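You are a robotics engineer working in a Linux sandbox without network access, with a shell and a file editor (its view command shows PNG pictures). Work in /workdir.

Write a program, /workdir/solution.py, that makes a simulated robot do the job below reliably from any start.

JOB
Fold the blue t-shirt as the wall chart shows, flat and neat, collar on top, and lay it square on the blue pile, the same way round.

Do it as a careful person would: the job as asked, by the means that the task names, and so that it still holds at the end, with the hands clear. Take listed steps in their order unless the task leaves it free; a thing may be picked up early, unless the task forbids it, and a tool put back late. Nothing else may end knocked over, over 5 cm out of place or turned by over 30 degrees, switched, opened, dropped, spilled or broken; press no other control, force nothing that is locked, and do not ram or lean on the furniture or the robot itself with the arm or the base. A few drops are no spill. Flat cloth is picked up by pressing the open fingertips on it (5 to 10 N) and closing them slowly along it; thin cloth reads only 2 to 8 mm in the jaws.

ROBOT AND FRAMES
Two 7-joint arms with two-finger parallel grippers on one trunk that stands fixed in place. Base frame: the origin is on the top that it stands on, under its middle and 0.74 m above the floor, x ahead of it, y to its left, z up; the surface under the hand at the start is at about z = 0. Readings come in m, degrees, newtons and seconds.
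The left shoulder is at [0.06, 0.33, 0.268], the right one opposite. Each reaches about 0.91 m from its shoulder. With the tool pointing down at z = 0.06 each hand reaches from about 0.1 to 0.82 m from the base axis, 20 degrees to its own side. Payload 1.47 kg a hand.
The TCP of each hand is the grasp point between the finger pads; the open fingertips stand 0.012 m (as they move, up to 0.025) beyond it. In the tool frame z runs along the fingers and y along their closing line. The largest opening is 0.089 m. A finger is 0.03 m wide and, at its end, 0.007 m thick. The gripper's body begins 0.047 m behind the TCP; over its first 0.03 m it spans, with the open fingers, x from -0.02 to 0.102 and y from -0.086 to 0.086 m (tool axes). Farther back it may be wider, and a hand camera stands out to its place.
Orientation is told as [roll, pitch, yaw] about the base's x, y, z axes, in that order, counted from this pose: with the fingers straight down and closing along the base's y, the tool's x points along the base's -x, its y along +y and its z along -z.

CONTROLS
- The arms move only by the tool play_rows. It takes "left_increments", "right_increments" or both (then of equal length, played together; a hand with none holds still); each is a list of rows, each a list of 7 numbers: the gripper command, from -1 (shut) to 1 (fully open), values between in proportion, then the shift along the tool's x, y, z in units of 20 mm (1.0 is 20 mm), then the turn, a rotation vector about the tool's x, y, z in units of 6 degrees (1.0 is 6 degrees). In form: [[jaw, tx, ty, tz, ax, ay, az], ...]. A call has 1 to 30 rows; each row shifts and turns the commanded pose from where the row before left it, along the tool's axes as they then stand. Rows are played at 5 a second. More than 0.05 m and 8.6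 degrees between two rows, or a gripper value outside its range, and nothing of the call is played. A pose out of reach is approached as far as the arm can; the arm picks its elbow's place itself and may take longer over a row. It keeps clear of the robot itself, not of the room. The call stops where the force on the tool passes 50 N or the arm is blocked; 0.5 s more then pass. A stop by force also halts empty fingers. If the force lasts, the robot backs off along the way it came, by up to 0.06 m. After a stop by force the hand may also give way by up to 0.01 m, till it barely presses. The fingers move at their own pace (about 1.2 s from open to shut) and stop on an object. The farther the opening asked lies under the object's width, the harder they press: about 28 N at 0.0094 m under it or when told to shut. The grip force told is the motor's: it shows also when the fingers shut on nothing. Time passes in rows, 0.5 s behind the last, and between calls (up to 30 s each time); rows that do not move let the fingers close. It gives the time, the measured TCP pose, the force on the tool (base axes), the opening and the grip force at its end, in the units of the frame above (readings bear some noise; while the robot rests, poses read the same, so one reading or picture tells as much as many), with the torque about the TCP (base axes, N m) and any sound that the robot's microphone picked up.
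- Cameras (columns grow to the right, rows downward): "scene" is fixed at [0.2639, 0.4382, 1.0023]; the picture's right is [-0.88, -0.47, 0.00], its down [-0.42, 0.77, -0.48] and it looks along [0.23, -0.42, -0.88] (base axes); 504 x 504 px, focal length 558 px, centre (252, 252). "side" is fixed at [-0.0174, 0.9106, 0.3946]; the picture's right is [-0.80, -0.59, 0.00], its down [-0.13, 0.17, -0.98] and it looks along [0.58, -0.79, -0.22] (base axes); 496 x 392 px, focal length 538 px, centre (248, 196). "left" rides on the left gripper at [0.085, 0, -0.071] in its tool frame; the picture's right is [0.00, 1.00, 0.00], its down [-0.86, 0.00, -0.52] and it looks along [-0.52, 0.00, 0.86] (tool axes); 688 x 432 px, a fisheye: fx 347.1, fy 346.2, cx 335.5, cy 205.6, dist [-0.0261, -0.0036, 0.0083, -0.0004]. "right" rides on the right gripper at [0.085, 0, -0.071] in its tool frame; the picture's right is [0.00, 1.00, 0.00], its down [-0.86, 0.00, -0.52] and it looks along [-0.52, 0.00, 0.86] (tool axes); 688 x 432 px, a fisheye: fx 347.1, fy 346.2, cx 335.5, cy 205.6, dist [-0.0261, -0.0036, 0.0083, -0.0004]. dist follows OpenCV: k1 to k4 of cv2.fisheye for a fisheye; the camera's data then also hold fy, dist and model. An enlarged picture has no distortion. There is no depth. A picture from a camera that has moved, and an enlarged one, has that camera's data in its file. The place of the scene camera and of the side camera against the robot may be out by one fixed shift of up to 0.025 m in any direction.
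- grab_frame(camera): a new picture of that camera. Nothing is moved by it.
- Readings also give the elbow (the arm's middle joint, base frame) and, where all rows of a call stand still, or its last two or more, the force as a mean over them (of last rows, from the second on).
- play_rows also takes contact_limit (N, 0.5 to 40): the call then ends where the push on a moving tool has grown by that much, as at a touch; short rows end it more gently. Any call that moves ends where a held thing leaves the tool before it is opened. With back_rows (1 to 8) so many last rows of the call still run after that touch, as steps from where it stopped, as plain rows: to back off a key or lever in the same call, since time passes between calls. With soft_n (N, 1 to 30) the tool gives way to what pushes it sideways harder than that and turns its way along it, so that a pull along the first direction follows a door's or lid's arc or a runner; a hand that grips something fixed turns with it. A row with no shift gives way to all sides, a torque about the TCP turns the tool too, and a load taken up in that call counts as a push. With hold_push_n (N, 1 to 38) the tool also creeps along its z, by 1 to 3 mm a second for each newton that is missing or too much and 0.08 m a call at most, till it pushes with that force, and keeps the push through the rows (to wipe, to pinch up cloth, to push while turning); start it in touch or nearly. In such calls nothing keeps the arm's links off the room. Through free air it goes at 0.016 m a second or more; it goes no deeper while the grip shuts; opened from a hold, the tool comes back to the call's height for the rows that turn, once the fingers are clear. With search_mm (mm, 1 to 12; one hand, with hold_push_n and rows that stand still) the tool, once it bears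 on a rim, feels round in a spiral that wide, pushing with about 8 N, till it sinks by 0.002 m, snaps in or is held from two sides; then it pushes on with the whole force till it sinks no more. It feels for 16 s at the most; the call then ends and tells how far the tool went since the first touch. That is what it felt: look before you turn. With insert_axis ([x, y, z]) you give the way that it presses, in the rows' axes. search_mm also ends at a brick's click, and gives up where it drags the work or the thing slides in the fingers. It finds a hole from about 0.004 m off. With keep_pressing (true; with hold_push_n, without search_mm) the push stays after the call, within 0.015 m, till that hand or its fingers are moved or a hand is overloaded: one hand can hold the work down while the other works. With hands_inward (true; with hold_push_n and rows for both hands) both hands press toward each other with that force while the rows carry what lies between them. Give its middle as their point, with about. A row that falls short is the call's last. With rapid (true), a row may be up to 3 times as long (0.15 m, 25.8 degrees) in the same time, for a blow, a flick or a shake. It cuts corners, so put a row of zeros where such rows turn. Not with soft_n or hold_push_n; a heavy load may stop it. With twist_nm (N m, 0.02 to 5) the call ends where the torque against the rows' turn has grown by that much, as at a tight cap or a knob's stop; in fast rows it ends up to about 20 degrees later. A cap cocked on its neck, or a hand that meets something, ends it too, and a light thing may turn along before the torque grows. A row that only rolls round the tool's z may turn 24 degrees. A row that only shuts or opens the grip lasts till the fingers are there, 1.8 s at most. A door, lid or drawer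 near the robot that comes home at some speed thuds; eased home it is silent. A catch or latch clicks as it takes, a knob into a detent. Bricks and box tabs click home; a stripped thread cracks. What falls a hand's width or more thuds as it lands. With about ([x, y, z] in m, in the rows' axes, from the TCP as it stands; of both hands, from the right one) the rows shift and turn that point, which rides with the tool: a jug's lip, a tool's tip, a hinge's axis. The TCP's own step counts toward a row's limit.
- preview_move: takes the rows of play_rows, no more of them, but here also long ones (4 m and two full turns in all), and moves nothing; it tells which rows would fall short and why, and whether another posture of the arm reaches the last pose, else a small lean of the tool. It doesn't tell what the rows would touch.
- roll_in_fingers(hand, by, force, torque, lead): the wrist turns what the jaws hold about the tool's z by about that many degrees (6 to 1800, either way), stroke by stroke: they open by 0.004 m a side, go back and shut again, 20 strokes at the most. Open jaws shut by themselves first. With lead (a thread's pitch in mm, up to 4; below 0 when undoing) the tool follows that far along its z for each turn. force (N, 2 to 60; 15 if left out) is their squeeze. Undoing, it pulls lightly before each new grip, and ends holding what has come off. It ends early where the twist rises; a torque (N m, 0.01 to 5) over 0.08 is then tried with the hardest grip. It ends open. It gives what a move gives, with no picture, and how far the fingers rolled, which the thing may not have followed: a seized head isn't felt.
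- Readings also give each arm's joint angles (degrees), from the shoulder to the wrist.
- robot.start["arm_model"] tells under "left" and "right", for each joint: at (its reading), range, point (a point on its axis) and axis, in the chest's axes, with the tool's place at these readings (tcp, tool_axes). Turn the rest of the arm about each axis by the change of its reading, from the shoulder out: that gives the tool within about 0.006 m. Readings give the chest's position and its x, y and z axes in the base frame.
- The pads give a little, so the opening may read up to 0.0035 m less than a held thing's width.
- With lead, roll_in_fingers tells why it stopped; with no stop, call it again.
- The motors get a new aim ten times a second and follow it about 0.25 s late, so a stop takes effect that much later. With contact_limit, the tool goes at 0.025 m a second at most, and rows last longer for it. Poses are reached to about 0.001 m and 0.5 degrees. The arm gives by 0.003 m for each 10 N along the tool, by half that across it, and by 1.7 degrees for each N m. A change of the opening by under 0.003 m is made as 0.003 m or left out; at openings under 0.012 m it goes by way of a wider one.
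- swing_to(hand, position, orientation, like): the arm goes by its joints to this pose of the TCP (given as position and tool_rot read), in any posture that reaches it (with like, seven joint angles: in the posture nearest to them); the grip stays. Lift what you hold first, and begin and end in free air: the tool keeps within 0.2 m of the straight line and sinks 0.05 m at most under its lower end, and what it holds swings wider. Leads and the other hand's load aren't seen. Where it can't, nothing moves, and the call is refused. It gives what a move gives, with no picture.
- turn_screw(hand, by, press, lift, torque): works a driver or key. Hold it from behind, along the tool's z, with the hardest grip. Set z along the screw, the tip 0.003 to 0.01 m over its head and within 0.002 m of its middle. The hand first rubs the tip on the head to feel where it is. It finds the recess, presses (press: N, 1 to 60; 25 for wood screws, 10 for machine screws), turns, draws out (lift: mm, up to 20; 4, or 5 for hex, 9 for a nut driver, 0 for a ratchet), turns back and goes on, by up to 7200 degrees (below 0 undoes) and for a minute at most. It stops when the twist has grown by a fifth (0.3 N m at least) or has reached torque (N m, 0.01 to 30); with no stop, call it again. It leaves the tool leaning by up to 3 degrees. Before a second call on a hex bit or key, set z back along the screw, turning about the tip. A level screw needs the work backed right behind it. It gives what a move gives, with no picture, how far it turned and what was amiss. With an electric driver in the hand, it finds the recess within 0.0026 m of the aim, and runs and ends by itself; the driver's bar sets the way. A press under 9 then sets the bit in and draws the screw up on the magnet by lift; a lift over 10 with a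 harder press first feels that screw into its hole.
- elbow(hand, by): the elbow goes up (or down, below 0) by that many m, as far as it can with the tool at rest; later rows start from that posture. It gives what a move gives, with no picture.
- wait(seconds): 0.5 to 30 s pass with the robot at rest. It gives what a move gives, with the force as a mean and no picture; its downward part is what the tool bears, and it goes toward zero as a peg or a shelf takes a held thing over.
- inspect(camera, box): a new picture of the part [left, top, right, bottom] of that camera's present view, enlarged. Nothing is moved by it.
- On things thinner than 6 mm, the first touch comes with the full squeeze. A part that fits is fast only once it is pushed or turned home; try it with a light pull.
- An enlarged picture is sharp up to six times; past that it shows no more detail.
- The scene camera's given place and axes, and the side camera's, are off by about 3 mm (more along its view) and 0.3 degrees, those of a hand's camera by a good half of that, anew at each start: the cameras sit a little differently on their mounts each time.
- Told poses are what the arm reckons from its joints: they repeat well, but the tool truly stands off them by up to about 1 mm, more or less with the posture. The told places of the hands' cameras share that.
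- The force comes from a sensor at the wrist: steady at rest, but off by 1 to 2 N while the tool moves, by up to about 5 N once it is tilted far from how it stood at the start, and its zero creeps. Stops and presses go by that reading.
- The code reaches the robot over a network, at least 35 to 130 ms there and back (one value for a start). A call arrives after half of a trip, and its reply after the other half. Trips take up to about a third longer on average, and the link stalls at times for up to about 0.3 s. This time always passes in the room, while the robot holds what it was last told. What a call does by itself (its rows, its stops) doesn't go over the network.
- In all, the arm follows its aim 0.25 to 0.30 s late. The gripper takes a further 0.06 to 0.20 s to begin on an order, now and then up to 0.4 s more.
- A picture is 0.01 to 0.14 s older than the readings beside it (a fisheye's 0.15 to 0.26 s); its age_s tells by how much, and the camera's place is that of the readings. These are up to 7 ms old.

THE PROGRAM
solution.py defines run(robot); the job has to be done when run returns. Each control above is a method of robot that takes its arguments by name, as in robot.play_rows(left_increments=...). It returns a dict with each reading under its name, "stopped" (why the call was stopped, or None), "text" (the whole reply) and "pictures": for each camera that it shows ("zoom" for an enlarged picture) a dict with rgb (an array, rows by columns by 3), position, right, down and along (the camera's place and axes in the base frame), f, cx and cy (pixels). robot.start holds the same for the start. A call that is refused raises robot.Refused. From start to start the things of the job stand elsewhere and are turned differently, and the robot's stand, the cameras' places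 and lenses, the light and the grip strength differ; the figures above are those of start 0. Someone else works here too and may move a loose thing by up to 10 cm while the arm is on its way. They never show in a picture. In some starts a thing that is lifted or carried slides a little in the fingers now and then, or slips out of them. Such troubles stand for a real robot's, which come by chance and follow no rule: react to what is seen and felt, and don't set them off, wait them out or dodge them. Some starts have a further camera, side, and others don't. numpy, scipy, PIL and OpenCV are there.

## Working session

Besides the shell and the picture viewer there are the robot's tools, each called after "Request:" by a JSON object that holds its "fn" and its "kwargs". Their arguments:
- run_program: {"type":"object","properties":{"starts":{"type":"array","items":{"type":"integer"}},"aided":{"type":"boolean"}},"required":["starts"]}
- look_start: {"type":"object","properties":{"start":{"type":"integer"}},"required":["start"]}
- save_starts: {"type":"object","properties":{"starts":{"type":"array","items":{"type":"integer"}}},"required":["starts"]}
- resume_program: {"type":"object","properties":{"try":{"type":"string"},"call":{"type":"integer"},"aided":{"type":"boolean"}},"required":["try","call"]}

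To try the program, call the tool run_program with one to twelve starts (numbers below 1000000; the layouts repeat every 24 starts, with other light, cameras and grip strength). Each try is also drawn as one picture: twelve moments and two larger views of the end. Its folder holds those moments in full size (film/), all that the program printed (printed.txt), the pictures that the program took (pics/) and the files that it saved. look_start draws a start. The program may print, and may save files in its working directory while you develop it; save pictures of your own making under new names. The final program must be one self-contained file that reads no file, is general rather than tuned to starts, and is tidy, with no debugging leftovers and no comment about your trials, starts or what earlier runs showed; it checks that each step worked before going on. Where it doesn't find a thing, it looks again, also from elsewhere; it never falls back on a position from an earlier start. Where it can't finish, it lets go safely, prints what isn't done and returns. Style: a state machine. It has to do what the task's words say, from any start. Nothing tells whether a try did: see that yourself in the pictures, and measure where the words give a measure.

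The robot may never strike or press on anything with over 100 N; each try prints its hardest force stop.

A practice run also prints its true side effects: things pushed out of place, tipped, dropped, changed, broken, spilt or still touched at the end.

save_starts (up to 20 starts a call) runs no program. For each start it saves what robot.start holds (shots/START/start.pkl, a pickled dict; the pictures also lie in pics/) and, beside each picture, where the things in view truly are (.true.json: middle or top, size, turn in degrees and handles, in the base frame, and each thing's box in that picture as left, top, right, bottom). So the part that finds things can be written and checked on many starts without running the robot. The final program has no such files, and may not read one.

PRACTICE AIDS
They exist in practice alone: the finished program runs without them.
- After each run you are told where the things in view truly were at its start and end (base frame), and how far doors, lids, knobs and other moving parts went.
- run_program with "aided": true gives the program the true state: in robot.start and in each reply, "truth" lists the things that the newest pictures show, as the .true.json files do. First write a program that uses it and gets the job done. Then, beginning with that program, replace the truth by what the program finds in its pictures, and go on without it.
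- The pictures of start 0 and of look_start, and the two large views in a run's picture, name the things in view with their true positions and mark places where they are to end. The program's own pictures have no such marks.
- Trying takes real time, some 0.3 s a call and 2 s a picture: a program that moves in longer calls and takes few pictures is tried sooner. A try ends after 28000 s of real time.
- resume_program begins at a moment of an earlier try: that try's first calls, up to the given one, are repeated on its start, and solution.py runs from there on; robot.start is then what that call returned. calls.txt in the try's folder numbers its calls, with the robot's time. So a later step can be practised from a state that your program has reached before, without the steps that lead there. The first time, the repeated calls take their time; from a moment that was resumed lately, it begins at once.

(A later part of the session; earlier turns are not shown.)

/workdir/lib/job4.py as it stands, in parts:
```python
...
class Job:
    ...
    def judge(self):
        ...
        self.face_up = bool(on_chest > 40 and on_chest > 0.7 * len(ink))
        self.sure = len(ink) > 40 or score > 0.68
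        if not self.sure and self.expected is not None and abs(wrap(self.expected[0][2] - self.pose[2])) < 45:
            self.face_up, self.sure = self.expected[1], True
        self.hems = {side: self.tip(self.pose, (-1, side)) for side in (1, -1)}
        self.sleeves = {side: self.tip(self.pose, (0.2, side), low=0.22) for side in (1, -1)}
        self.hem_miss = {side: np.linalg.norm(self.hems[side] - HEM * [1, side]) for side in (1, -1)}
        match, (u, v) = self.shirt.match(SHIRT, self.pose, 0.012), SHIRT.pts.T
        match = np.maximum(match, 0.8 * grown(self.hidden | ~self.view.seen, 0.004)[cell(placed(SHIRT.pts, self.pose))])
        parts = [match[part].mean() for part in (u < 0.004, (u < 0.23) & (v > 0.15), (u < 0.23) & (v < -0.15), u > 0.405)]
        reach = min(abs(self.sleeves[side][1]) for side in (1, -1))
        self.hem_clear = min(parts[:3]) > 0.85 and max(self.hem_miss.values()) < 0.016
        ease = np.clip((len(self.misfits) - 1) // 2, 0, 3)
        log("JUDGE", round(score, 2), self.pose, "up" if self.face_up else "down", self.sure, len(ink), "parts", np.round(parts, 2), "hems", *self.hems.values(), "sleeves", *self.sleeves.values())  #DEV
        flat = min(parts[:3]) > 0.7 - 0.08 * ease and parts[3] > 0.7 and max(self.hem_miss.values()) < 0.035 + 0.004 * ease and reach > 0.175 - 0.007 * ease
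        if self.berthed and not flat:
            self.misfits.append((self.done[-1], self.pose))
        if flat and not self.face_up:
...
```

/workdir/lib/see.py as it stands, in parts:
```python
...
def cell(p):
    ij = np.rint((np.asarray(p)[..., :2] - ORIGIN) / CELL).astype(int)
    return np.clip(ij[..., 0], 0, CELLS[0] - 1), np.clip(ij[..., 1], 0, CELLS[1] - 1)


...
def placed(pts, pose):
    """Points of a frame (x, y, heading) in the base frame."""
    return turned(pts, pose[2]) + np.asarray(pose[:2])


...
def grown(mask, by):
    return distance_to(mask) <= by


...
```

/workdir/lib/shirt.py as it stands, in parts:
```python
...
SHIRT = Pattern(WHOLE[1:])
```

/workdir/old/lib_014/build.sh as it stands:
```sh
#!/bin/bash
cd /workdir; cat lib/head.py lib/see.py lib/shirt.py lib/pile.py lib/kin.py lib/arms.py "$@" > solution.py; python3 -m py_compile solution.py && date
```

```bash
cd /workdir && cat lib/moves.py lib/build.sh; cat t6.py; cat lib/mock.py
```

```text
ANY_SIDE = (0, 90, 180, 270)
HEM_FOLD = 0
ALL_FOLDS = (1, -1, HEM_FOLD)
CREASE = 0.088
PACKET = np.array([0.208, 0.183])
FOLD_AT = 0.243
SIDE_BITE, HEM_BITE, PACKET_BITE = 0.018, 0.022, 0.032
PACKET_GAP, PACKET_TILT = 0.054, 10.0
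HEM_INSET, PACKET_INSET = 0.015, 0.025
TAUT = 0.002
DRAW_LAG = 0.012
IMPOSSIBLE = -0.5


def in_frames(frames, pts):
    """Points (stage, 3) of each of the frames (..., 3) in the base frame."""
    pts = np.asarray(pts, float)
    xy = frames[..., None, :2] + turned(pts[:, :2], frames[..., 2:])
    return np.concatenate([xy, np.broadcast_to(pts[:, 2:], xy.shape[:-1] + (1,))], -1)


def pinch_at(point, inward, z=0.003, gap=GAP):
    """The two stages of a pinch at this point that sweeps the cloth inward."""
    return [(*np.subtract(point, np.multiply(inward, gap / 2)), z), (*point, z)]


def lay_stages(hang, drag=0.04):
    """The way of a hand that lays cloth of this length down along x, ending at the origin."""
    return np.array([(hang + drag + 0.02, 0, hang + 0.02), (0.05, 0, 0.035), (0, 0, 0.012)])


def cover(polygon):
    """Points on the rim of a shape and inside it."""
    rim = resample(np.asarray(polygon, float), 0.035, closed=True)
    return np.vstack([rim, polygon, (rim[::2] + rim.mean(0)) / 2, (3 * rim[1::2] + rim.mean(0)) / 4, rim.mean(0)])


def overall(must, *wishes):
    """One score from the room that a move leaves and the room left for what is to follow."""
    terms = np.minimum([must, *wishes], 0.03)
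    return terms.min(0) + 0.1 * terms.sum(0) - (must < 0.003)


def graspable(room, frames, point, middle):
    """The room left with the left hand pinching at this point of the frames, toward x = middle, and the right one at its mirror image."""
    stages = np.array(pinch_at(point, unit([middle - point[0], -point[1]])))
    left, right = (in_frames(frames, stages * [1, side, 1]) for side in (1, -1))
    return most(pair_paths(room, left, right, frames[..., 2:] + 90 * np.sign(point[1]), sides=ANY_SIDE))


def either_hand(room, a, b, line, lean=UPRIGHT):
    """Ways for the hands along a and b, whichever takes which; line is the heading from b to a."""
    line = line + np.zeros(a.shape[:-1])
    return pair_paths(room, a, b, line, lean) + pair_paths(room, b, a, line + 180, lean)


def side_fold(room, poses, side, starts=((0.02, BODY - SIDE_BITE), (0.31, 0.18)), ends=(0.042, -0.012), tops=(0.016, 0.018)):
    """Ways to take one side of the shirt by hem and sleeve, at starts, and to lay it over as far as ends, at the heights tops."""
    arcs = []
    for (u, v), end, top in zip(starts, ends, tops):
        rise = 0.35 * (v - end)
        over = [(u, side * (v + share * (end - v)), z) for share, z in ((0.33, 0.003 + rise), (0.67, top + rise), (1, top))]
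        arcs.append(in_frames(poses, pinch_at((u, side * v), (0, -side)) + over))
    return either_hand(room, arcs[1], arcs[0], poses[..., 2:])


def scooping(room, poses, arcs, most):
    """The lean along the poses that sets the outer fingers on the table when the inner ones stand on cloth, as far as the wall allows."""
    from_wall = np.min([room.from_tall[cell(arc[..., :1, :])] for arc in arcs], 0)
    return toward(poses[..., 2:]) * ((np.arange(arcs[0].shape[-2]) < 3) * np.clip((from_wall - 0.08) * 400, 0, most))[..., None]


def hem_fold(room, poses, starts=((HEM_BITE, CREASE - HEM_INSET), (HEM_BITE, HEM_INSET - CREASE)), end=(LENGTH, 0.0)):
    """Ways to take the hem by its corners, at starts, and to lay its middle on end."""
    half = (starts[0][1] - starts[1][1]) / 2 + TAUT
    arcs = []
    for (u, v), side in zip(starts, (1, -1)):
        far, to = end[0] - u, end[1] + side * half
        over = [(u + 0.004, v + side * TAUT, 0.022), (u + 0.42 * far, (v + to) / 2, 0.42 * far), (u + 0.58 * far, (v + to) / 2, 0.42 * far),
                (end[0] - 0.03, to, 0.044), (end[0], to, 0.014)]
        arcs.append(in_frames(poses, pinch_at((u, v), (1, 0), 0.004) + over))
    lean = scooping(room, poses, arcs, 7)
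    back = toward(poses[..., 2:]) * np.array([0, 0, 0, 0, 10, 25, 25])[:, None]
    return either_hand(room, *arcs, poses[..., 2:] + 90, lean) + [(paths, spare - 0.003) for paths, spare in either_hand(room, *arcs, poses[..., 2:] + 90, lean + back)]


def turn_over(room, poses, pile, size=PACKET, starts=[(FOLD_AT + PACKET_BITE, side * (CREASE - PACKET_INSET)) for side in (1, -1)]):
    """Ways to lift the folded shirt by its fold, at starts, and to lay it face up on the pile, drawing it a little toward the fold."""
    hang = size[0] + 0.026 - PACKET_BITE
    high = hang + PILE_TOP + 0.035
    rest, drag = -0.083, 0.04
    poses, pile = np.broadcast_arrays(poses, pile)
    arcs = []
    for (u, v), side in zip(starts, (1, -1)):
        wide = v + side * TAUT
        up = pinch_at((u, v), (1, 0), 0.004, PACKET_GAP) + [(u + 0.01, wide, 0.025), (u + 0.55 * hang, wide, 0.7 * hang), (u + 0.75 * hang, wide, high)]
        down = [(rest + hang + drag, -wide, high), (rest + hang + drag - 0.02, -wide, PILE_TOP + hang - 0.01),
                (rest + drag + 0.03, -wide, PILE_TOP + 0.054), (rest, -wide, PILE_TOP + 0.014)]
        arcs.append(np.concatenate([in_frames(poses, up), in_frames(pile, down)], -2))
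    lines = np.where(np.arange(9) < 5, line_of(poses[..., 2:] - 90), line_of(pile[..., 2:] + 90))
    ways = []
    for paths, spare in pair_paths(room, *arcs[::-1], lines, scooping(room, poses, arcs, PACKET_TILT)):
        askew = np.max([np.abs(q[..., -1, 3] - q[..., 0, 3] - lines[..., -1] + lines[..., 0]) for q in paths.values()], 0)
        ways.append((paths, np.minimum(spare, AMPLE - 0.002 * askew)))
    return ways


def draw_ways(room, pose, targets, grips, way):
    """Ways to slide the cloth from pose to targets by the two points grips of its edge that faces along way."""
    middle = np.array([LENGTH / 2, 0])
    shares, heights = np.array([0, 0, 0.03, 0.5, 0.97, 1]), np.array([0.004, 0.004, 0.014, 0.014, 0.014, 0.01])
    ahead = np.outer([GAP / 2, 0, 0, DRAW_LAG, DRAW_LAG, DRAW_LAG], way)
    turn = pose[2] + shares * wrap(targets[:, 2:] - pose[2])
    centre = placed(middle, pose) + shares[:, None] * (targets[:, None, :2] + turned(middle, targets[:, 2:]) - placed(middle, pose))
    a, b = (np.dstack([centre + turned(grip + ahead - middle, turn), heights + 0 * turn]) for grip in np.asarray(grips))
    return either_hand(room, a, b, turn + heading(np.subtract(*grips)))


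def middle_of(poses):
    return poses[..., :2] + LENGTH / 2 * toward(poses[..., 2])


def merit(ways, enough=0.022):
    """What a step is worth, from the room that its best way leaves: 0 at best."""
    spare = most(ways)
    return np.where(spare < -0.004, IMPOSSIBLE, 0.6 * np.minimum(spare - enough, 0) + 10 * np.minimum(spare - 0.004, 0))


def without(folds, fold):
    return tuple(other for other in folds if other != fold)


def shape_with(folds):
    """The shirt's outline while these folds are still to be made: a side (1 is along its y, -1 against it) or the hem."""
    if not folds:
        return rectangle(PACKET) + [FOLD_AT + PACKET[0] / 2, 0]
    return np.clip(WHOLE, [0, -0.205 if -1 in folds else -CREASE], [LENGTH, 0.205 if 1 in folds else CREASE])


class Hold:
    """The shirt as it hangs from two points of its pattern: x runs down, y toward the left hand's point."""

    def __init__(self, left, right):
        self.middle, self.across = (left + right) / 2, unit(left - right)
        self.sense = np.sign((np.array([LENGTH / 2, 0]) - self.middle) @ turned(self.across, -90))
        self.down = turned(self.across, -90) * self.sense

    def __call__(self, pts):
        return (pts - self.middle) @ np.array([self.down, self.across]).T

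    def laid(self, frames, side):
        """Poses of the pattern once it is laid in the frames, the left hand on this side of their x."""
        origin = frames[..., :2] + turned(self(np.zeros(2)) * [1, side], frames[..., 2])
        return np.concatenate([origin, wrap(frames[..., 2:] + heading([self.down[0], side * self.across[0]]))], -1)

    def frames(self, poses, side):
        """The frames in which to lay the shirt for its pattern to get these poses."""
        own = self.laid(np.zeros(3), side)
        turn = poses[..., 2] - own[2]
        return np.concatenate([poses[..., :2] - turned(own[:2], turn), turn[..., None]], -1)


def leading_edges(folds):
    """The ways that the shirt can be drawn, each with the two points of its rim that it is taken by."""
    if not folds:
        return [((-1, 0), [(FOLD_AT, side * (CREASE - PACKET_INSET)) for side in (1, -1)]),
                *(((0, side), [(FOLD_AT + u, side * CREASE) for u in (0.17, 0.022)]) for side in (1, -1))]
    wide = {side: BODY if side in folds else CREASE for side in (1, -1)}
    return [((-1, 0), [(0, side * (wide[side] - HEM_INSET)) for side in (1, -1)]),
            ((1, 0), [(0.41, side * min(wide[side] - HEM_INSET, 0.11)) for side in (1, -1)]),
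            *(((0, side), [(0.31, side * 0.2) if side in folds else (0.35, side * CREASE), (0.02, side * wide[side])]) for side in (1, -1))]


class Table:
    """Where cloth can lie, and the berths: poses from which the shirt can be folded and turned onto the pile.

    berths holds, for each set of folds still to be made, poses and their worth, the best first. The worth is 0 at best and falls
    with every tight move and every draw on the way to the pile.
    """

    def __init__(self, room, pile):
        self.room, self.pile = room, pile
        room.put_pile(placed(rectangle(FOLDED + 0.015), pile))
        self.home = np.array([0.36, 0.05])
        self.berths, self.berth_holds = {}, {}
        for folds in ((), (HEM_FOLD,), (1, HEM_FOLD), (-1, HEM_FOLD), ALL_FOLDS):
            reached = [(hand, (u, 0), 0.7) for hand in HANDS for u in (shape_with(folds)[:, 0].min(), 0.31)]
            poses, _ = self.spots(shape_with(folds), np.arange(60, 301, 10.0), reached, keep=50)
            worth = np.concatenate([self.worth(part, folds) for part in np.array_split(poses, 1 + len(poses) // 200)])
            order = np.argsort(-worth)
            kept = np.r_[order[:200], order[200::4]]
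            poses, worth, holds = poses[kept], worth[kept], self.holds(poses[kept], folds)
            for _ in range(3):
                self.berths[folds], self.berth_holds[folds] = (poses, worth), holds
                worth = np.maximum(worth, (self.draws(poses, folds).max(-1) + holds).max(0))
            best = np.argsort(-worth)
            self.berths[folds], self.berth_holds[folds] = (poses[best], worth[best]), holds[:, best]
            log("BERTHS", folds, len(poses), *[f"{poses[k]} {worth[k]:.3f} |" for k in best[[0, 20, -1]]])  #DEV
        self.home = middle_of(self.berths[ALL_FOLDS][0][0])

    def snug(self, poses, folds):
        fit = self.fit(shape_with(folds), poses)
        return 1.5 * (np.minimum(fit, 0.01) - 0.01) + 0.1 * (fit - 0.03)

    def worth(self, poses, folds):
        """What these poses are worth if the next fold, or the turn onto the pile, is made in them."""
        if not folds:
            return merit(turn_over(self.room, poses, self.pile)) + self.snug(poses, folds)
        merits = []
        for fold in without(folds, HEM_FOLD) or folds:
            merits.append(merit(side_fold(self.room, poses, fold) if fold != HEM_FOLD else hem_fold(self.room, poses)))
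            if (possible := merits[-1] > IMPOSSIBLE).any():
                merits[-1][possible] += self.prospect(poses[possible], without(folds, fold))
        return np.max(merits, 0) + self.snug(poses, folds)

    def prospect(self, poses, folds):
        """What these poses are worth if the shirt may first be drawn elsewhere."""
        return np.maximum(self.worth(poses, folds), (self.draws(poses, folds).max(-1) + self.holds(poses, folds)).max(0))

    def holds(self, poses, folds):
        """The merit of taking the shirt in these poses by each of its leading edges."""
        merits = []
        for way, points in leading_edges(folds):
            a, b = (in_frames(poses, pinch_at(point - np.multiply(way, HEM_BITE), np.negative(way))) for point in points)
            merits.append(merit(either_hand(self.room, a, b, poses[:, 2:] + heading(np.subtract(*points))), 0.008))
        return np.array(merits)

    def draws(self, poses, folds):
        """The worth of drawing the shirt by each leading edge from each of the poses to each berth. No part of it may be pushed."""
        (berths, worth), shape = self.berths[folds], shape_with(folds)
        corners = np.c_[(shape.min(0) + shape.max(0)) / 2 + rectangle(np.ptp(shape, axis=0)), np.zeros(4)]
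        moves = turned(in_frames(berths, corners)[..., :2] - in_frames(poses, corners)[:, None, :, :2], -poses[:, 2, None, None])
        far, turn = length(moves)[..., 0], np.abs(wrap(berths[:, 2] - poses[:, 2:]))
        left = worth + self.snug(berths, folds) - (0.012 if folds else 0.02) - 0.03 * far.mean(-1) - 2e-4 * turn - (turn > 42) - (far.max(-1) < 0.03)
        return np.array([left + holds - 0.005 * (way[0] > 0) - np.any(moves @ way < 0.5 * far - 0.008, -1)
                         for (way, _), holds in zip(leading_edges(folds), self.berth_holds[folds])])

    def fit(self, shape, frames):
        """The room that a shape has in each of the frames, less a little for lying far from the best berth."""
        off = length(frames[..., :2] + turned(np.mean(shape, 0), frames[..., 2]) - self.home)[..., 0]
        return np.minimum(self.room.free[cell(frames[..., None, :2] + turned(cover(shape), frames[..., 2:]))].min(-1), 0.03) - 0.1 * np.maximum(off - 0.12, 0)

    def spots(self, shape, headings, reached, keep=10):
        """For each heading the frames in which a shape has most room, and that room.

        reached lists hands, the points of the frame that they have to get to, and how far they may stretch for it.
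        """
        xy = GRID[::10, ::10][self.room.free[::10, ::10] > 0]
        frames = np.concatenate([np.broadcast_to(xy, (len(headings), *xy.shape)), np.broadcast_to(np.reshape(headings, (-1, 1, 1)), (len(headings), len(xy), 1))], -1)
        fit = rank = np.array([self.fit(shape, row) for row in frames])
        for hand, point, far in reached:
            p = frames[..., :2] + turned(point, frames[..., 2])
            d = length(p - SHOULDER[hand][:2])[..., 0]
            rank = np.min([rank, 0.5 * (far - d), d - 0.12, length(p)[..., 0] - 0.07, self.room.from_tall[cell(p)] - 0.025], 0)
        rank = rank - 0.03 * length(frames[..., :2] + turned(np.mean(shape, 0), frames[..., 2]) - self.home)[..., 0]
        best = np.arange(len(headings))[:, None], np.argsort(-rank, 1)[:, :keep]
        good = rank[best] > rank.max() - 0.07
        return frames[best][good], fit[best][good]


#!/bin/bash
cd /workdir; cat lib/head.py lib/see.py lib/shirt.py lib/pile.py lib/kin.py lib/moves.py lib/arms.py "$@" > solution.py; python3 -m py_compile solution.py && date
import sys,os,time
from lib.mock import *
from lib.dev import *
def test(n):
    P=program(); S={}
    look=P.Job.look
    def mylook(self,over,*a):
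        f1=sys._getframe(1); f2=f1.f_back; last=self.done[-1]; name=f1.f_code.co_name; S['ink']=None
        if name=='lay':
            fr=f1.f_locals['frame']
            if last=='string': poly=placed([(-0.02,-0.02),(0.25,-0.07),(0.44,-0.03),(0.46,0.0),(0.25,0.07),(-0.02,0.02)],fr)
            elif last=='spread':
                h=Hold(np.array([0.02,0.14]),np.array([0.32,-0.225])); q=h(resample(WHOLE,0.01))
                if h(np.array([[LENGTH,0]]))[0,0]<0: q[:,0]*=-1
                q[:,0]=np.maximum(q[:,0],-0.01); poly=placed(q*[1,1 if n%2 else -1],fr)
            else:
                pose,up=f2.f_locals['expected']; pose=pose+[.005,-.004,1.5]
                poly=placed(shape_with(ALL_FOLDS) if last=='hem' else np.minimum(WHOLE,[0.33,1]) if last=='top' else WHOLE,pose)
                if up: S['ink']=pose
        elif name in('fold_side','draw','fold_hem'): poly=placed(shape_with(self.folds),self.pose)
        else: poly=S.get('poly')
        S['poly']=poly
        look(self,over,*a)
        if S['ink'] is not None: self.view.gold=filled(placed(rectangle([.05,.09])+WORD,S['ink']))
    P.Job.look=mylook; P.Job.follow_pile=lambda self,p:None
    fp=P.find_pile; true=find_pile(View(survey(n)[:2],0.04)); P.find_pile=lambda v,l=None:true.copy()
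    if os.path.exists('log.txt'): os.remove('log.txt')
    t=time.time(); M=Mock(n,lambda M:S['poly'])
    try: P.run(M)
    except Exception: pass
    print('=====',n,round(time.time()-t),'s',round(M.t),'sim')
    L=[l for l in open('log.txt') if not l.startswith(('#','LOOK','END'))]
    if len(sys.argv)==2: print(''.join(re.sub(' +',' ',l)[:200].rstrip()+'\n' for l in L[:70]))
    else:
        out=[]
        for l in L:
            w=l.split(); g=re.findall(r'\[[^\]]*\]',l)
            if not w: continue
            if w[0]=='STRING': out.append('str')
            elif w[0]=='RELAY': out.append(w[1]+(g[2] if w[1][-1]=='*' else ''))
            elif w[0]=='FOLD': out.append(' '.join(w[1:4 if w[1]=='side' else 2]))
            elif w[0] in('DRAW','SHIFT'): out.append(l.strip())
            elif w[0] in('TURN','UNFINISHED','ONPILE'): out.append(w[0])
            elif w[0] in('Traceback',): out.append(''.join(L[-5:]))
        print(re.sub(' +',' ',' | '.join(out[:22])).replace(' 0.',' .').replace('-0.','-.').replace('[0.','[.'),flush=True)
d=f'/tmp/mock{os.getpid()}'; os.makedirs(d,exist_ok=True); os.chdir(d)
for n in sys.argv[1:]: test(int(n))
"""kinematic mock: perfect arms, synthetic pictures; scripted shirt shapes"""
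import numpy as np, cv2, json, sys, importlib.util
from scipy.spatial.transform import Rotation as Rot
from lib import dev as D
class Mock:
    class Refused(Exception): pass
    def __init__(s, n, shapes):
        s.start=D.start(n); s.start['truth']=D.truth(n); s.shapes=shapes; s.k=-1; s.t=0; s.n=n
        s.p={h:np.array(s.start[h+'_position'],float) for h in D.HANDS}
        s.R={h:Rot.from_euler('xyz',s.start[h+'_tool_rot'],degrees=True).as_matrix()@np.diag([-1.,1,-1]) for h in D.HANDS}
        s.j7={h:s.start[h+'_joint angles'][6] for h in D.HANDS}; s.w={h:.0888 for h in D.HANDS}
        v=D.View(D.survey(n)[:2]); s.bg=v.rgb.copy(); s.bare=np.median(v.rgb[v.bare],0)
        if len(D.survey(n))>2: r=D.View(D.survey(n)[2:]); m=(D.GRID[...,1]<-0.28)&r.seen; s.bg[m]=np.clip(r.rgb[m]*s.bare/np.median(r.rgb[r.bare],0),0,255); s.bg[m&r.bare]=s.bare
        else: s.bg[(D.GRID[...,1]<-0.4)&(D.GRID[...,0]<0.5)]=s.bare
        s.bg[v.bare&~D.grown(v.cloth,.01)]=s.bare
        s.sv=D.survey(n)
        T=[t for t in D.truth(n) if t['name']=='blue t-shirt'][0]; s.heap=D.length(D.GRID-T['centre'][:2])[...,0]<0.135
        s.dropped=[]
    def tw(s,h):
        R=s.R[h]; lean=D.unit(R[:2,2])*np.degrees(np.arctan2(np.hypot(*R[:2,2]),-R[2,2])); return D.heading(D.leaned(R[:,0],-lean))-D.heading(s.p[h]-0.25*R[:,2]-D.SHOULDER[h])
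    def rep(s):
        r={'time':s.t,'stopped':None,'text':''}
        for h in D.HANDS:
            r[h+'_position']=s.p[h].tolist(); r[h+'_tool_rot']=Rot.from_matrix(s.R[h]@np.diag([-1.,1,-1])).as_euler('xyz',degrees=True).tolist()
            r[h+'_opening']=max(s.w[h],.003); r[h+'_joint angles']=[20,-44,0,124,0,99,s.j7[h]]; r[h+'_wrist_force']=[0,0,0]
        return r
    def play_rows(s,**kw):
        n=set(); opened=[]
        for h in D.HANDS:
            rows=kw.get(h+'_increments')
            if rows is None: continue
            json.dumps(rows); n.add(len(rows)); assert 1<=len(rows)<=30
            for r in rows:
                r=np.array(r); assert -1<=r[0]<=1 and np.linalg.norm(r[1:4])*.02<=.05,r
                assert np.linalg.norm(r[4:])*6<=(24 if not r[1:6].any() else 8.6),r
                a=s.tw(h); s.p[h]=s.p[h]+s.R[h]@r[1:4]*.02; s.R[h]=s.R[h]@Rot.from_rotvec(r[4:]*6,degrees=True).as_matrix()
                s.j7[h]+=D.SIDE[h]*D.wrap(s.tw(h)-a)
                pass
                w=(r[0]+1)/2*.0888
                if s.w[h]<.001<w: opened.append(h)
                s.w[h]=w
        assert len(n)==1; s.t+=n.pop()*.2+.6
        if opened: s.k+=1; s.dropped=[s.p[h][:2].copy() for h in opened]
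        return s.rep()
    def swing_to(s,hand,position,orientation,like):
        json.dumps([position,orientation,like]); assert abs(like[6])<175,like
        s.p[hand]=np.array(position); s.R[hand]=Rot.from_euler('xyz',orientation,degrees=True).as_matrix()@np.diag([-1.,1,-1]); s.j7[hand]=like[6]; s.t+=3; return s.rep()
    def preview_move(s,**kw):
        json.dumps(kw); assert len({len(v) for v in kw.values()})==1
        return {'stopped':None,'text':'every row is in reach','pictures':{}}
    def grab_frame(s,camera):
        if camera=='side': raise s.Refused()
        h=camera; c=dict(s.sv[0]); R=s.R[h]; c.update(position=s.p[h]+R@[.085,0,-.071],right=R@[0,1,0],down=R@[-.856,0,-.517],along=R@[-.517,0,.856])
        top=s.bg.copy()
        if s.k>=0:
            top[s.heap]=s.bare; top[D.filled(s.shapes(s))]=(25,35,90)
        u,v=np.meshgrid(np.arange(688.),np.arange(432.)); x=(u-c['cx'])/c['f']; y=(v-c['cy'])/c['fy']; rd=np.hypot(x,y); th=rd.copy()
        for _ in range(4): th=rd/np.polyval([*c['dist'][::-1],1],th**2)
        d=np.stack([x*np.sin(th)/(rd+1e-9),y*np.sin(th)/(rd+1e-9),np.cos(th)],-1)@np.array([c['right'],c['down'],c['along']])
        P=c['position']+d*(-c['position'][2]/np.minimum(d[...,2:],-1e-3)); ij=((P[...,:2]-D.ORIGIN)/D.CELL).astype(np.float32)
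        c['rgb']=cv2.remap(top.astype(np.uint8),ij[...,1],ij[...,0],cv2.INTER_LINEAR)
        return dict(s.rep(),pictures={h:c})
def program():
    spec=importlib.util.spec_from_file_location('sol','/workdir/solution.py'); m=importlib.util.module_from_spec(spec); spec.loader.exec_module(m); return m
```

```bash
cd /workdir && python3 - <<'E'
s=open('lib/job4.py').read()
a="        match = np.maximum(match, 0.8 * grown(self.hidden | ~self.view.seen, 0.004)[cell(placed(SHIRT.pts, self.pose))])\n"
b="        match = np.maximum(match, 0.8 * (u < 0.4) * grown(self.hidden | ~self.view.seen, 0.004)[cell(placed(SHIRT.pts, self.pose))])\n"
assert a in s
open('lib/job4.py','w').write(s.replace(a,b))
E
bash lib/build.sh lib/job4.py; export OMP_NUM_THREADS=1; (timeout 560 python3 t6.py 1 10 20 4 > /tmp/m1.txt 2>&1 &) ; timeout 560 python3 t6.py 15 17 21 16 > /tmp/m2.txt 2>&1; sleep 20; cat /tmp/m1.txt /tmp/m2.txt | cut -c1-700
```

```text
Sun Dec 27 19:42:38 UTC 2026
Traceback (most recent call last):
  File "/workdir/t6.py", line 47, in <module>
    for n in sys.argv[1:]: test(int(n))
                           ~~~~^^^^^^^^
  File "/workdir/t6.py", line 26, in test
    fp=P.find_pile; true=find_pile(View(survey(n)[:2],0.04)); P.find_pile=lambda v,l=None:true.copy()
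                                        ~~~~~~^^^
  File "/workdir/lib/dev.py", line 22, in survey
    if s not in SURVEYS: return [load(f) for f in looks(f'008_start{s}')[0]]
                                                  ~~~~~~~~~~~~~~~~~~~~~~^^^
IndexError: list index out of range
```

```bash
cd /workdir && cat lib/dev.py; cat /tmp/m1.txt /tmp/m2.txt | cut -c1-700; ps aux | grep t6 | head; ls runs | head -100 | tr '\n' ' '
```

```text
import json,pickle,sys,glob,os
for _f in ('head','see','shirt','pile','kin','moves','arms'): exec(open(f'/workdir/lib/{_f}.py').read())
from lib.mont import mont
def load(f):
    f=f.replace('.png','').replace('.json','')
    c=json.load(open(f+'.json')); c['rgb']=cv2.imread(f+'.png')[...,::-1].copy(); return c
def start(s): return pickle.load(open(f'/workdir/shots/{s}/start.pkl','rb'))
def truth(s): return json.load(open(f'/workdir/shots/{s}/pics/000_scene.true.json'))['things']
def show(im,box=(0.0,0.85,-0.5,0.7),k=1.0,marks=(),text=None):
    """grid image -> display (up=+x,left=+y), bgr"""
    i0,j0=cell(np.array([box[0],box[2]])); i1,j1=cell(np.array([box[1],box[3]]))
    o=cv2.resize(np.ascontiguousarray(np.clip(im,0,255).astype(np.uint8)[i0:i1,j0:j1][::-1,::-1,::-1]),None,fx=k,fy=k,interpolation=cv2.INTER_CUBIC if k>=1 else cv2.INTER_AREA)
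    for pts,col in marks:
        for p in np.atleast_2d(pts):
            cv2.circle(o,(int(((j1-1)-(p[1]-ORIGIN[1])/CELL+.5)*k),int(((i1-1)-(p[0]-ORIGIN[0])/CELL+.5)*k)),(0 if k<1.2 else 1) if np.ndim(pts)>1 else 3,col,-1)
    for n,t in enumerate((text or '').split('\n')): cv2.putText(o,t,(3,14+15*n),0,0.45,(0,0,255),1)
    return o
SURVEYS=[0,1,2,4,6,8,11,16,19,20,21,22]
REAL={n%24:f'020_start{n}' for n in (72,73,74,75,78,80,81,83,85,88,91,94)}; REAL.update({4:'018_start52',5:'018_start53',7:'018_start55',12:'018_start60',14:'018_start62'})
def survey(s):
    if s in REAL: return [load(f) for f in sorted((f for f in glob.glob(f'/workdir/runs/{REAL[s]}/pics/*.json') if not os.path.basename(f).startswith('000') and 'true' not in f),key=lambda f:int(os.path.basename(f).split('_')[0]))[:4]]
    if s not in SURVEYS: return [load(f) for f in looks(f'008_start{s}')[0]]
    return [load(f'/workdir/runs/007_start{s}/pics/{n}') for n in ('005_left','008_left','006_right','009_right')]
import re,ast
def looks(run):
    fs=sorted(glob.glob(f'/workdir/runs/{run}/pics/*_left.json')+glob.glob(f'/workdir/runs/{run}/pics/*_right.json'))
    hi=[f for f in fs if not os.path.basename(f).startswith('000') and json.load(open(f))['position'][2]>0.4]
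    return [(hi[i],hi[i+1]) for i in range(0,len(hi)-1,2)]
def looklines(run):
    out=[]
    for l in open(f'/workdir/runs/{run}/log.txt'):
        if l.startswith('LOOK'):
            m=re.search(r'(\[\[.*\]\]) (\[.*\]) (\S+) (\S+)',l)
            out.append((np.array(ast.literal_eval(m[1])),np.array(ast.literal_eval(m[2])),float(m[3])) if m else None)
    return out
def bright(rgb,g=0.6): return 255*(np.clip(rgb,0,255)/255)**g
Traceback (most recent call last):
  File "/workdir/t6.py", line 47, in <module>
    for n in sys.argv[1:]: test(int(n))
                           ~~~~^^^^^^^^
  File "/workdir/t6.py", line 26, in test
    fp=P.find_pile; true=find_pile(View(survey(n)[:2],0.04)); P.find_pile=lambda v,l=None:true.copy()
                                        ~~~~~~^^^
  File "/workdir/lib/dev.py", line 22, in survey
    if s not in SURVEYS: return [load(f) for f in looks(f'008_start{s}')[0]]
                                                  ~~~~~~~~~~~~~~~~~~~~~~^^^
IndexError: list index out of range
agent    10170  0.0  0.0   7696  3208 ?        S    19:42   0:00 timeout 560 python3 t6.py 1 10 20 4
agent    10197  0.0  0.0   4320  2600 ?        S    19:43   0:00 grep t6
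003_start0 004_start0 004_start17 004_start6 004_start9 005_start0 005_start10 005_start15 005_start17 005_start20 005_start27 005_start6 005_start9 006_start12 006_start13 006_start14 006_start17 006_start18 006_start23 006_start3 006_start5 006_start7 006_start9 007_start0 007_start1 007_start11 007_start16 007_start19 007_start2 007_start20 007_start21 007_start22 007_start4 007_start6 007_start8 008_start12 008_start13 008_start14 008_start17 008_start18 008_start23 008_start3 008_start5 008_start7 008_start9 009_start3 010_start18 011_start12 011_start13 011_start14 011_start17 011_start18 011_start20 011_start23 011_start3 011_start5 011_start6 011_start7 011_start9 012_start18 013_start18 014_start18 015_start14 015_start18 015_start5 015_start9 016_start24 016_start25 016_start28 016_start29 016_start32 016_start33 016_start34 016_start35 016_start39 016_start42 016_start43 016_start45 017_start42 018_start48 018_start49 018_start50 018_start51 018_start52 018_start53 018_start54 018_start55 018_start56 018_start57 018_start60 018_start62 019_start29 020_start72 020_start73 020_start74 020_start75 020_start78 020_start80 020_start81 020_start83 
```

```bash
cd /workdir && export OMP_NUM_THREADS=1; timeout 400 python3 t6.py 17 21 16 2>&1 | cut -c1-700; cat /tmp/m1.txt | cut -c1-700
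```

```text
===== 17 51 s 285 sim
str | spread | top | hem*[ .541 .11 179.971] | side 1 .014 | side -1 .014 | hem | TURN | ONPILE
===== 21 39 s 332 sim
str | spread | top | hem*[ .581 .213 170.117] | side 1 -.031 | DRAW (0, 1) [ .604 .205 171.626] [ .52 .09 170. ] -.039 | side -1 -.009 | hem | TURN | ONPILE
===== 16 35 s 295 sim
str | spread | top | hem*[ .367 .195 230.25 ] | side 1 -.113 | side -1 -.08 | hem | TURN | ONPILE
Not done: the shirt does not lie neatly folded on the pile after many attempts
===== 1 92 s 1367 sim
str | spread | top | side*[ .318 .126 195.831] | str | spread | top | side*[ .318 .127 195.952] | str | spread | top | side*[ .318 .127 195.952] | str | spread | top | side*[ .318 .127 195.952] | str | spread | top | side*[ .318 .127 195.952] | str | spread
Traceback (most recent call last):
  File "/workdir/t6.py", line 47, in <module>
    for n in sys.argv[1:]: test(int(n))
                           ~~~~^^^^^^^^
  File "/workdir/t6.py", line 26, in test
    fp=P.find_pile; true=find_pile(View(survey(n)[:2],0.04)); P.find_pile=lambda v,l=None:true.copy()
                                        ~~~~~~^^^
  File "/workdir/lib/dev.py", line 22, in survey
    if s not in SURVEYS: return [load(f) for f in looks(f'008_start{s}')[0]]
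                                                  ~~~~~~~~~~~~~~~~~~~~~~^^^
IndexError: list index out of range
```

```bash
cd /workdir && export OMP_NUM_THREADS=1; timeout 400 python3 t6.py 1 2>&1 | cut -c1-260 | head -60; cat t29.py
```

```text
Not done: the shirt does not lie neatly folded on the pile after many attempts
===== 1 81 s 1367 sim
BERTHS () 463 [ 0.38 0.27 250. ] -0.006 | [ 0.36 0.27 250. ] -0.011 | [ 0.66 -0.05 140. ] -0.513 |
BERTHS (0,) 436 [ 0.36 0.19 250. ] -0.020 | [ 0.34 0.19 250. ] -0.036 | [ 0.6 0.11 160. ] -0.576 |
BERTHS (1, 0) 361 [ 0.2 0.27 260. ] -0.077 | [ 0.24 0.23 250. ] -0.104 | [ 0.22 0.41 290. ] -0.581 |
BERTHS (-1, 0) 394 [ 0.42 0.23 240. ] -0.056 | [ 0.32 0.13 260. ] -0.091 | [ 0.44 0.09 180. ] -0.759 |
BERTHS (1, -1, 0) 456 [ 0.36 0.25 230. ] -0.166 | [ 0.44 0.23 210. ] -0.201 | [ 0.62 -0.15 150. ] -0.629 |
JUDGE unknown [] 0.231
STRING left [0.325 0.123] [ 0.28 0.33 -110. ] 0.022
JUDGE unknown [] 0.475
RELAY spread [ 0.124 -0.077] [0.279 0.332] [ 0.08 0.03 -10. ] -0.014
JUDGE 0.6 [ 0.001 0.186 -48.986] down False 0 parts [0.08 1. 0. 1. ] hems [0.005 0.155] [ 0.316 -0.237] sleeves [0.322 0.24 ] [ 0.322 -0.24 ]
 grip top -0.024
 option top 1 False -0.092 [ 0.2 0.23 -80. ]
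 option top -1 False -0.025 [ 0.3 -0.03 120. ]
 grip side 0.008
RELAY top [0.373 0.089] [ 0.049 -0.197] [ 0.3 -0.03 120. ] -0.001 expect (array([ 0.142, 0.247, -60.4 ]), np.False_) turns [[-139.0, 0.0, 0.0], [-150.0, 0.0, 0.0]] [[41.0, -25.0, -22.0], [30.0, -3.0,
JUDGE 0.67 [ 0.147 0.244 -58.901] down False 0 parts [1. 1. 1. 0.] hems [0.003 0.155] [-0.001 -0.158] sleeves [0.317 0.241] [ 0.317 -0.242]
 grip hem -0.006
 option hem 1 False -0.049 [ 0.12 0.25 -70. ]
 option hem 1 True -0.104 [ 0.087 0.233 299.237]
 option hem -1 False -0.038 [ 0.36 0.25 240. ]
 option hem 1 False -0.044 [ 0.12 -0.21 70. ]
 option hem -1 False -0.061 [ 0.2 0.23 270. ]
 option hem -1 True -1.042 [ 0.346 0.217 229.237]
 grip side 0.005
 grip side 0.007
 option side 1 False -0.074 [ 0.18 0.25 -60. ]
 option side -1 False -0.036 [ 0.34 0.25 230. ]
 option side -1 True 0.003 [ 0.318 0.126 195.831]
RELAY side* [0.276 0.297] [0.494 0.093] [ 0.318 0.126 195.831] -0.004 expect (array([ 0.14, 0.29, -90. ]), np.False_) turns [[-43.0, -6.0, 5.0], [-74.0, -6.0, 2.0]] [[-43.0, 0.0, 0.0], [-74.0, 0.0, 0.
JUDGE 0.73 [ 0.148 0.286 -88.613] down True 0 parts [0.96 0.98 0.58 1. ] hems [0.003 0.152] [-0.001 -0.142] sleeves [0.315 0.238] [ 0.385 -0.154]
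 grip hem 0.016
 grip side 0.096
 grip top 0.146
 grip side 0.156
STRING left [ 0.007 -0.107] [ 0.18 0.29 -30. ] -0.015
JUDGE unknown [] 0.474
RELAY spread [0.552 0.065] [0.18 0.296] [ 0.34 -0.01 130. ] -0.009
JUDGE 0.6 [ 0.3 -0.181 90.54 ] down False 0 parts [0.38 0.99 0.8 1. ] hems [0.006 0.154] [ 0.318 -0.235] sleeves [0.322 0.242] [ 0.323 -0.239]
 grip top 0.001
 option top 1 False -0.098 [0.08 0.03 0. ]
 option top -1 False -0.025 [ 0.3 -0.03 120. ]
 option top 1 False -0.062 [ 0.1 0.05 -20. ]
 option top -1 False -0.018 [ 0.36 -0.03 170. ]
 grip side 0.034
 option side 1 False -0.037 [ 0.06 -0.25 40. ]
 option side 1 True -0.087 [ 0.072 -0.25 34.651]
 option side -1 False -0.059 [ 0.34 0.13 190. ]
RELAY top [0.511 0.143] [0.079 0.134] [ 0.36 -0.03 170. ] -0.019 expect (array([ 0.045, 0.023, -9.265]), np.True_) turns [[-89.0, -0.0, 8.0], [-10.0, 0.0, 0.0]] [[1.0, 0.0, 0.0], [80.0, 0.0, 0.0]]
JUDGE 0.67 [ 0.05 0.019 -7.723] up True 1188 parts [1. 1. 1. 0.] hems [0.003 0.155] [ 0. -0.153] sleeves [0.316 0.242] [ 0.318 -0.242]
 grip hem -0.003
 grip side 0.032
 option side 1 False -1.04 [ 0.04 -0.03 20. ]
 option side 1 True -1.021 [ -0.038 0.066 344.144]
 option side -1 False -1.031 [ 0.36 0.31 240. ]
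 option side 1 False -0.034 [ 0.16 0.23 -70. ]
 option side -1 False -0.092 [ 0.32 0.25 240. ]
 option side -1 True -0.131 [ 0.367 -0.078 174.144]
 grip side 0.032
from lib.runs import *
def real(run):
    P=pics(run); sv=[load(f) for c,f in P[:4]]
    bare,blue=np.zeros((2,*CELLS),bool); pile=None
    for k in (0,2):
        v=View(sv[k:k+2]); eye=np.array(sv[k+1]['position']); bare|=v.bare; blue|=v.cloth&grown(v.bare&(length(GRID-eye[:2])[...,0]<.33),.12)
        pile=find_pile(View(sv[k:k+2],PILE_TOP-.002),pile)
    return View(sv[:2]),Room(bare,blue),pile
if __name__=='__main__':
  ims=[]
  for run in sys.argv[1:]:
    L,room,pile=real(run); T=Table(room,pile); B,W=T.berths[ALL_FOLDS]
    im=bright(L.rgb); im[room.from_tall<0]*=.5; im[(room.free<0)&(room.from_tall>0)]*=[1,.7,.7]
    ims.append(show(im,box=(0,.85,-.5,.7),k=.8,text=run,marks=[(placed(SHIRT.pts,B[0]),(0,0,255)),(placed(Pattern(shape_with(())).pts,T.berths[()][0][0]),(0,160,0))]))
  mont(ims,'v/a.png',2,ims[0].shape[0])
```

```bash
cd /workdir && export OMP_NUM_THREADS=1; python3 t29.py 020_start73 020_start88 020_start80 020_start83; ls shots/1/pics
```

```text
000_left.json
000_left.png
000_left.true.json
000_right.json
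000_right.png
000_right.true.json
000_scene.json
000_scene.png
000_scene.true.json
000_side.json
000_side.png
000_side.true.json
```

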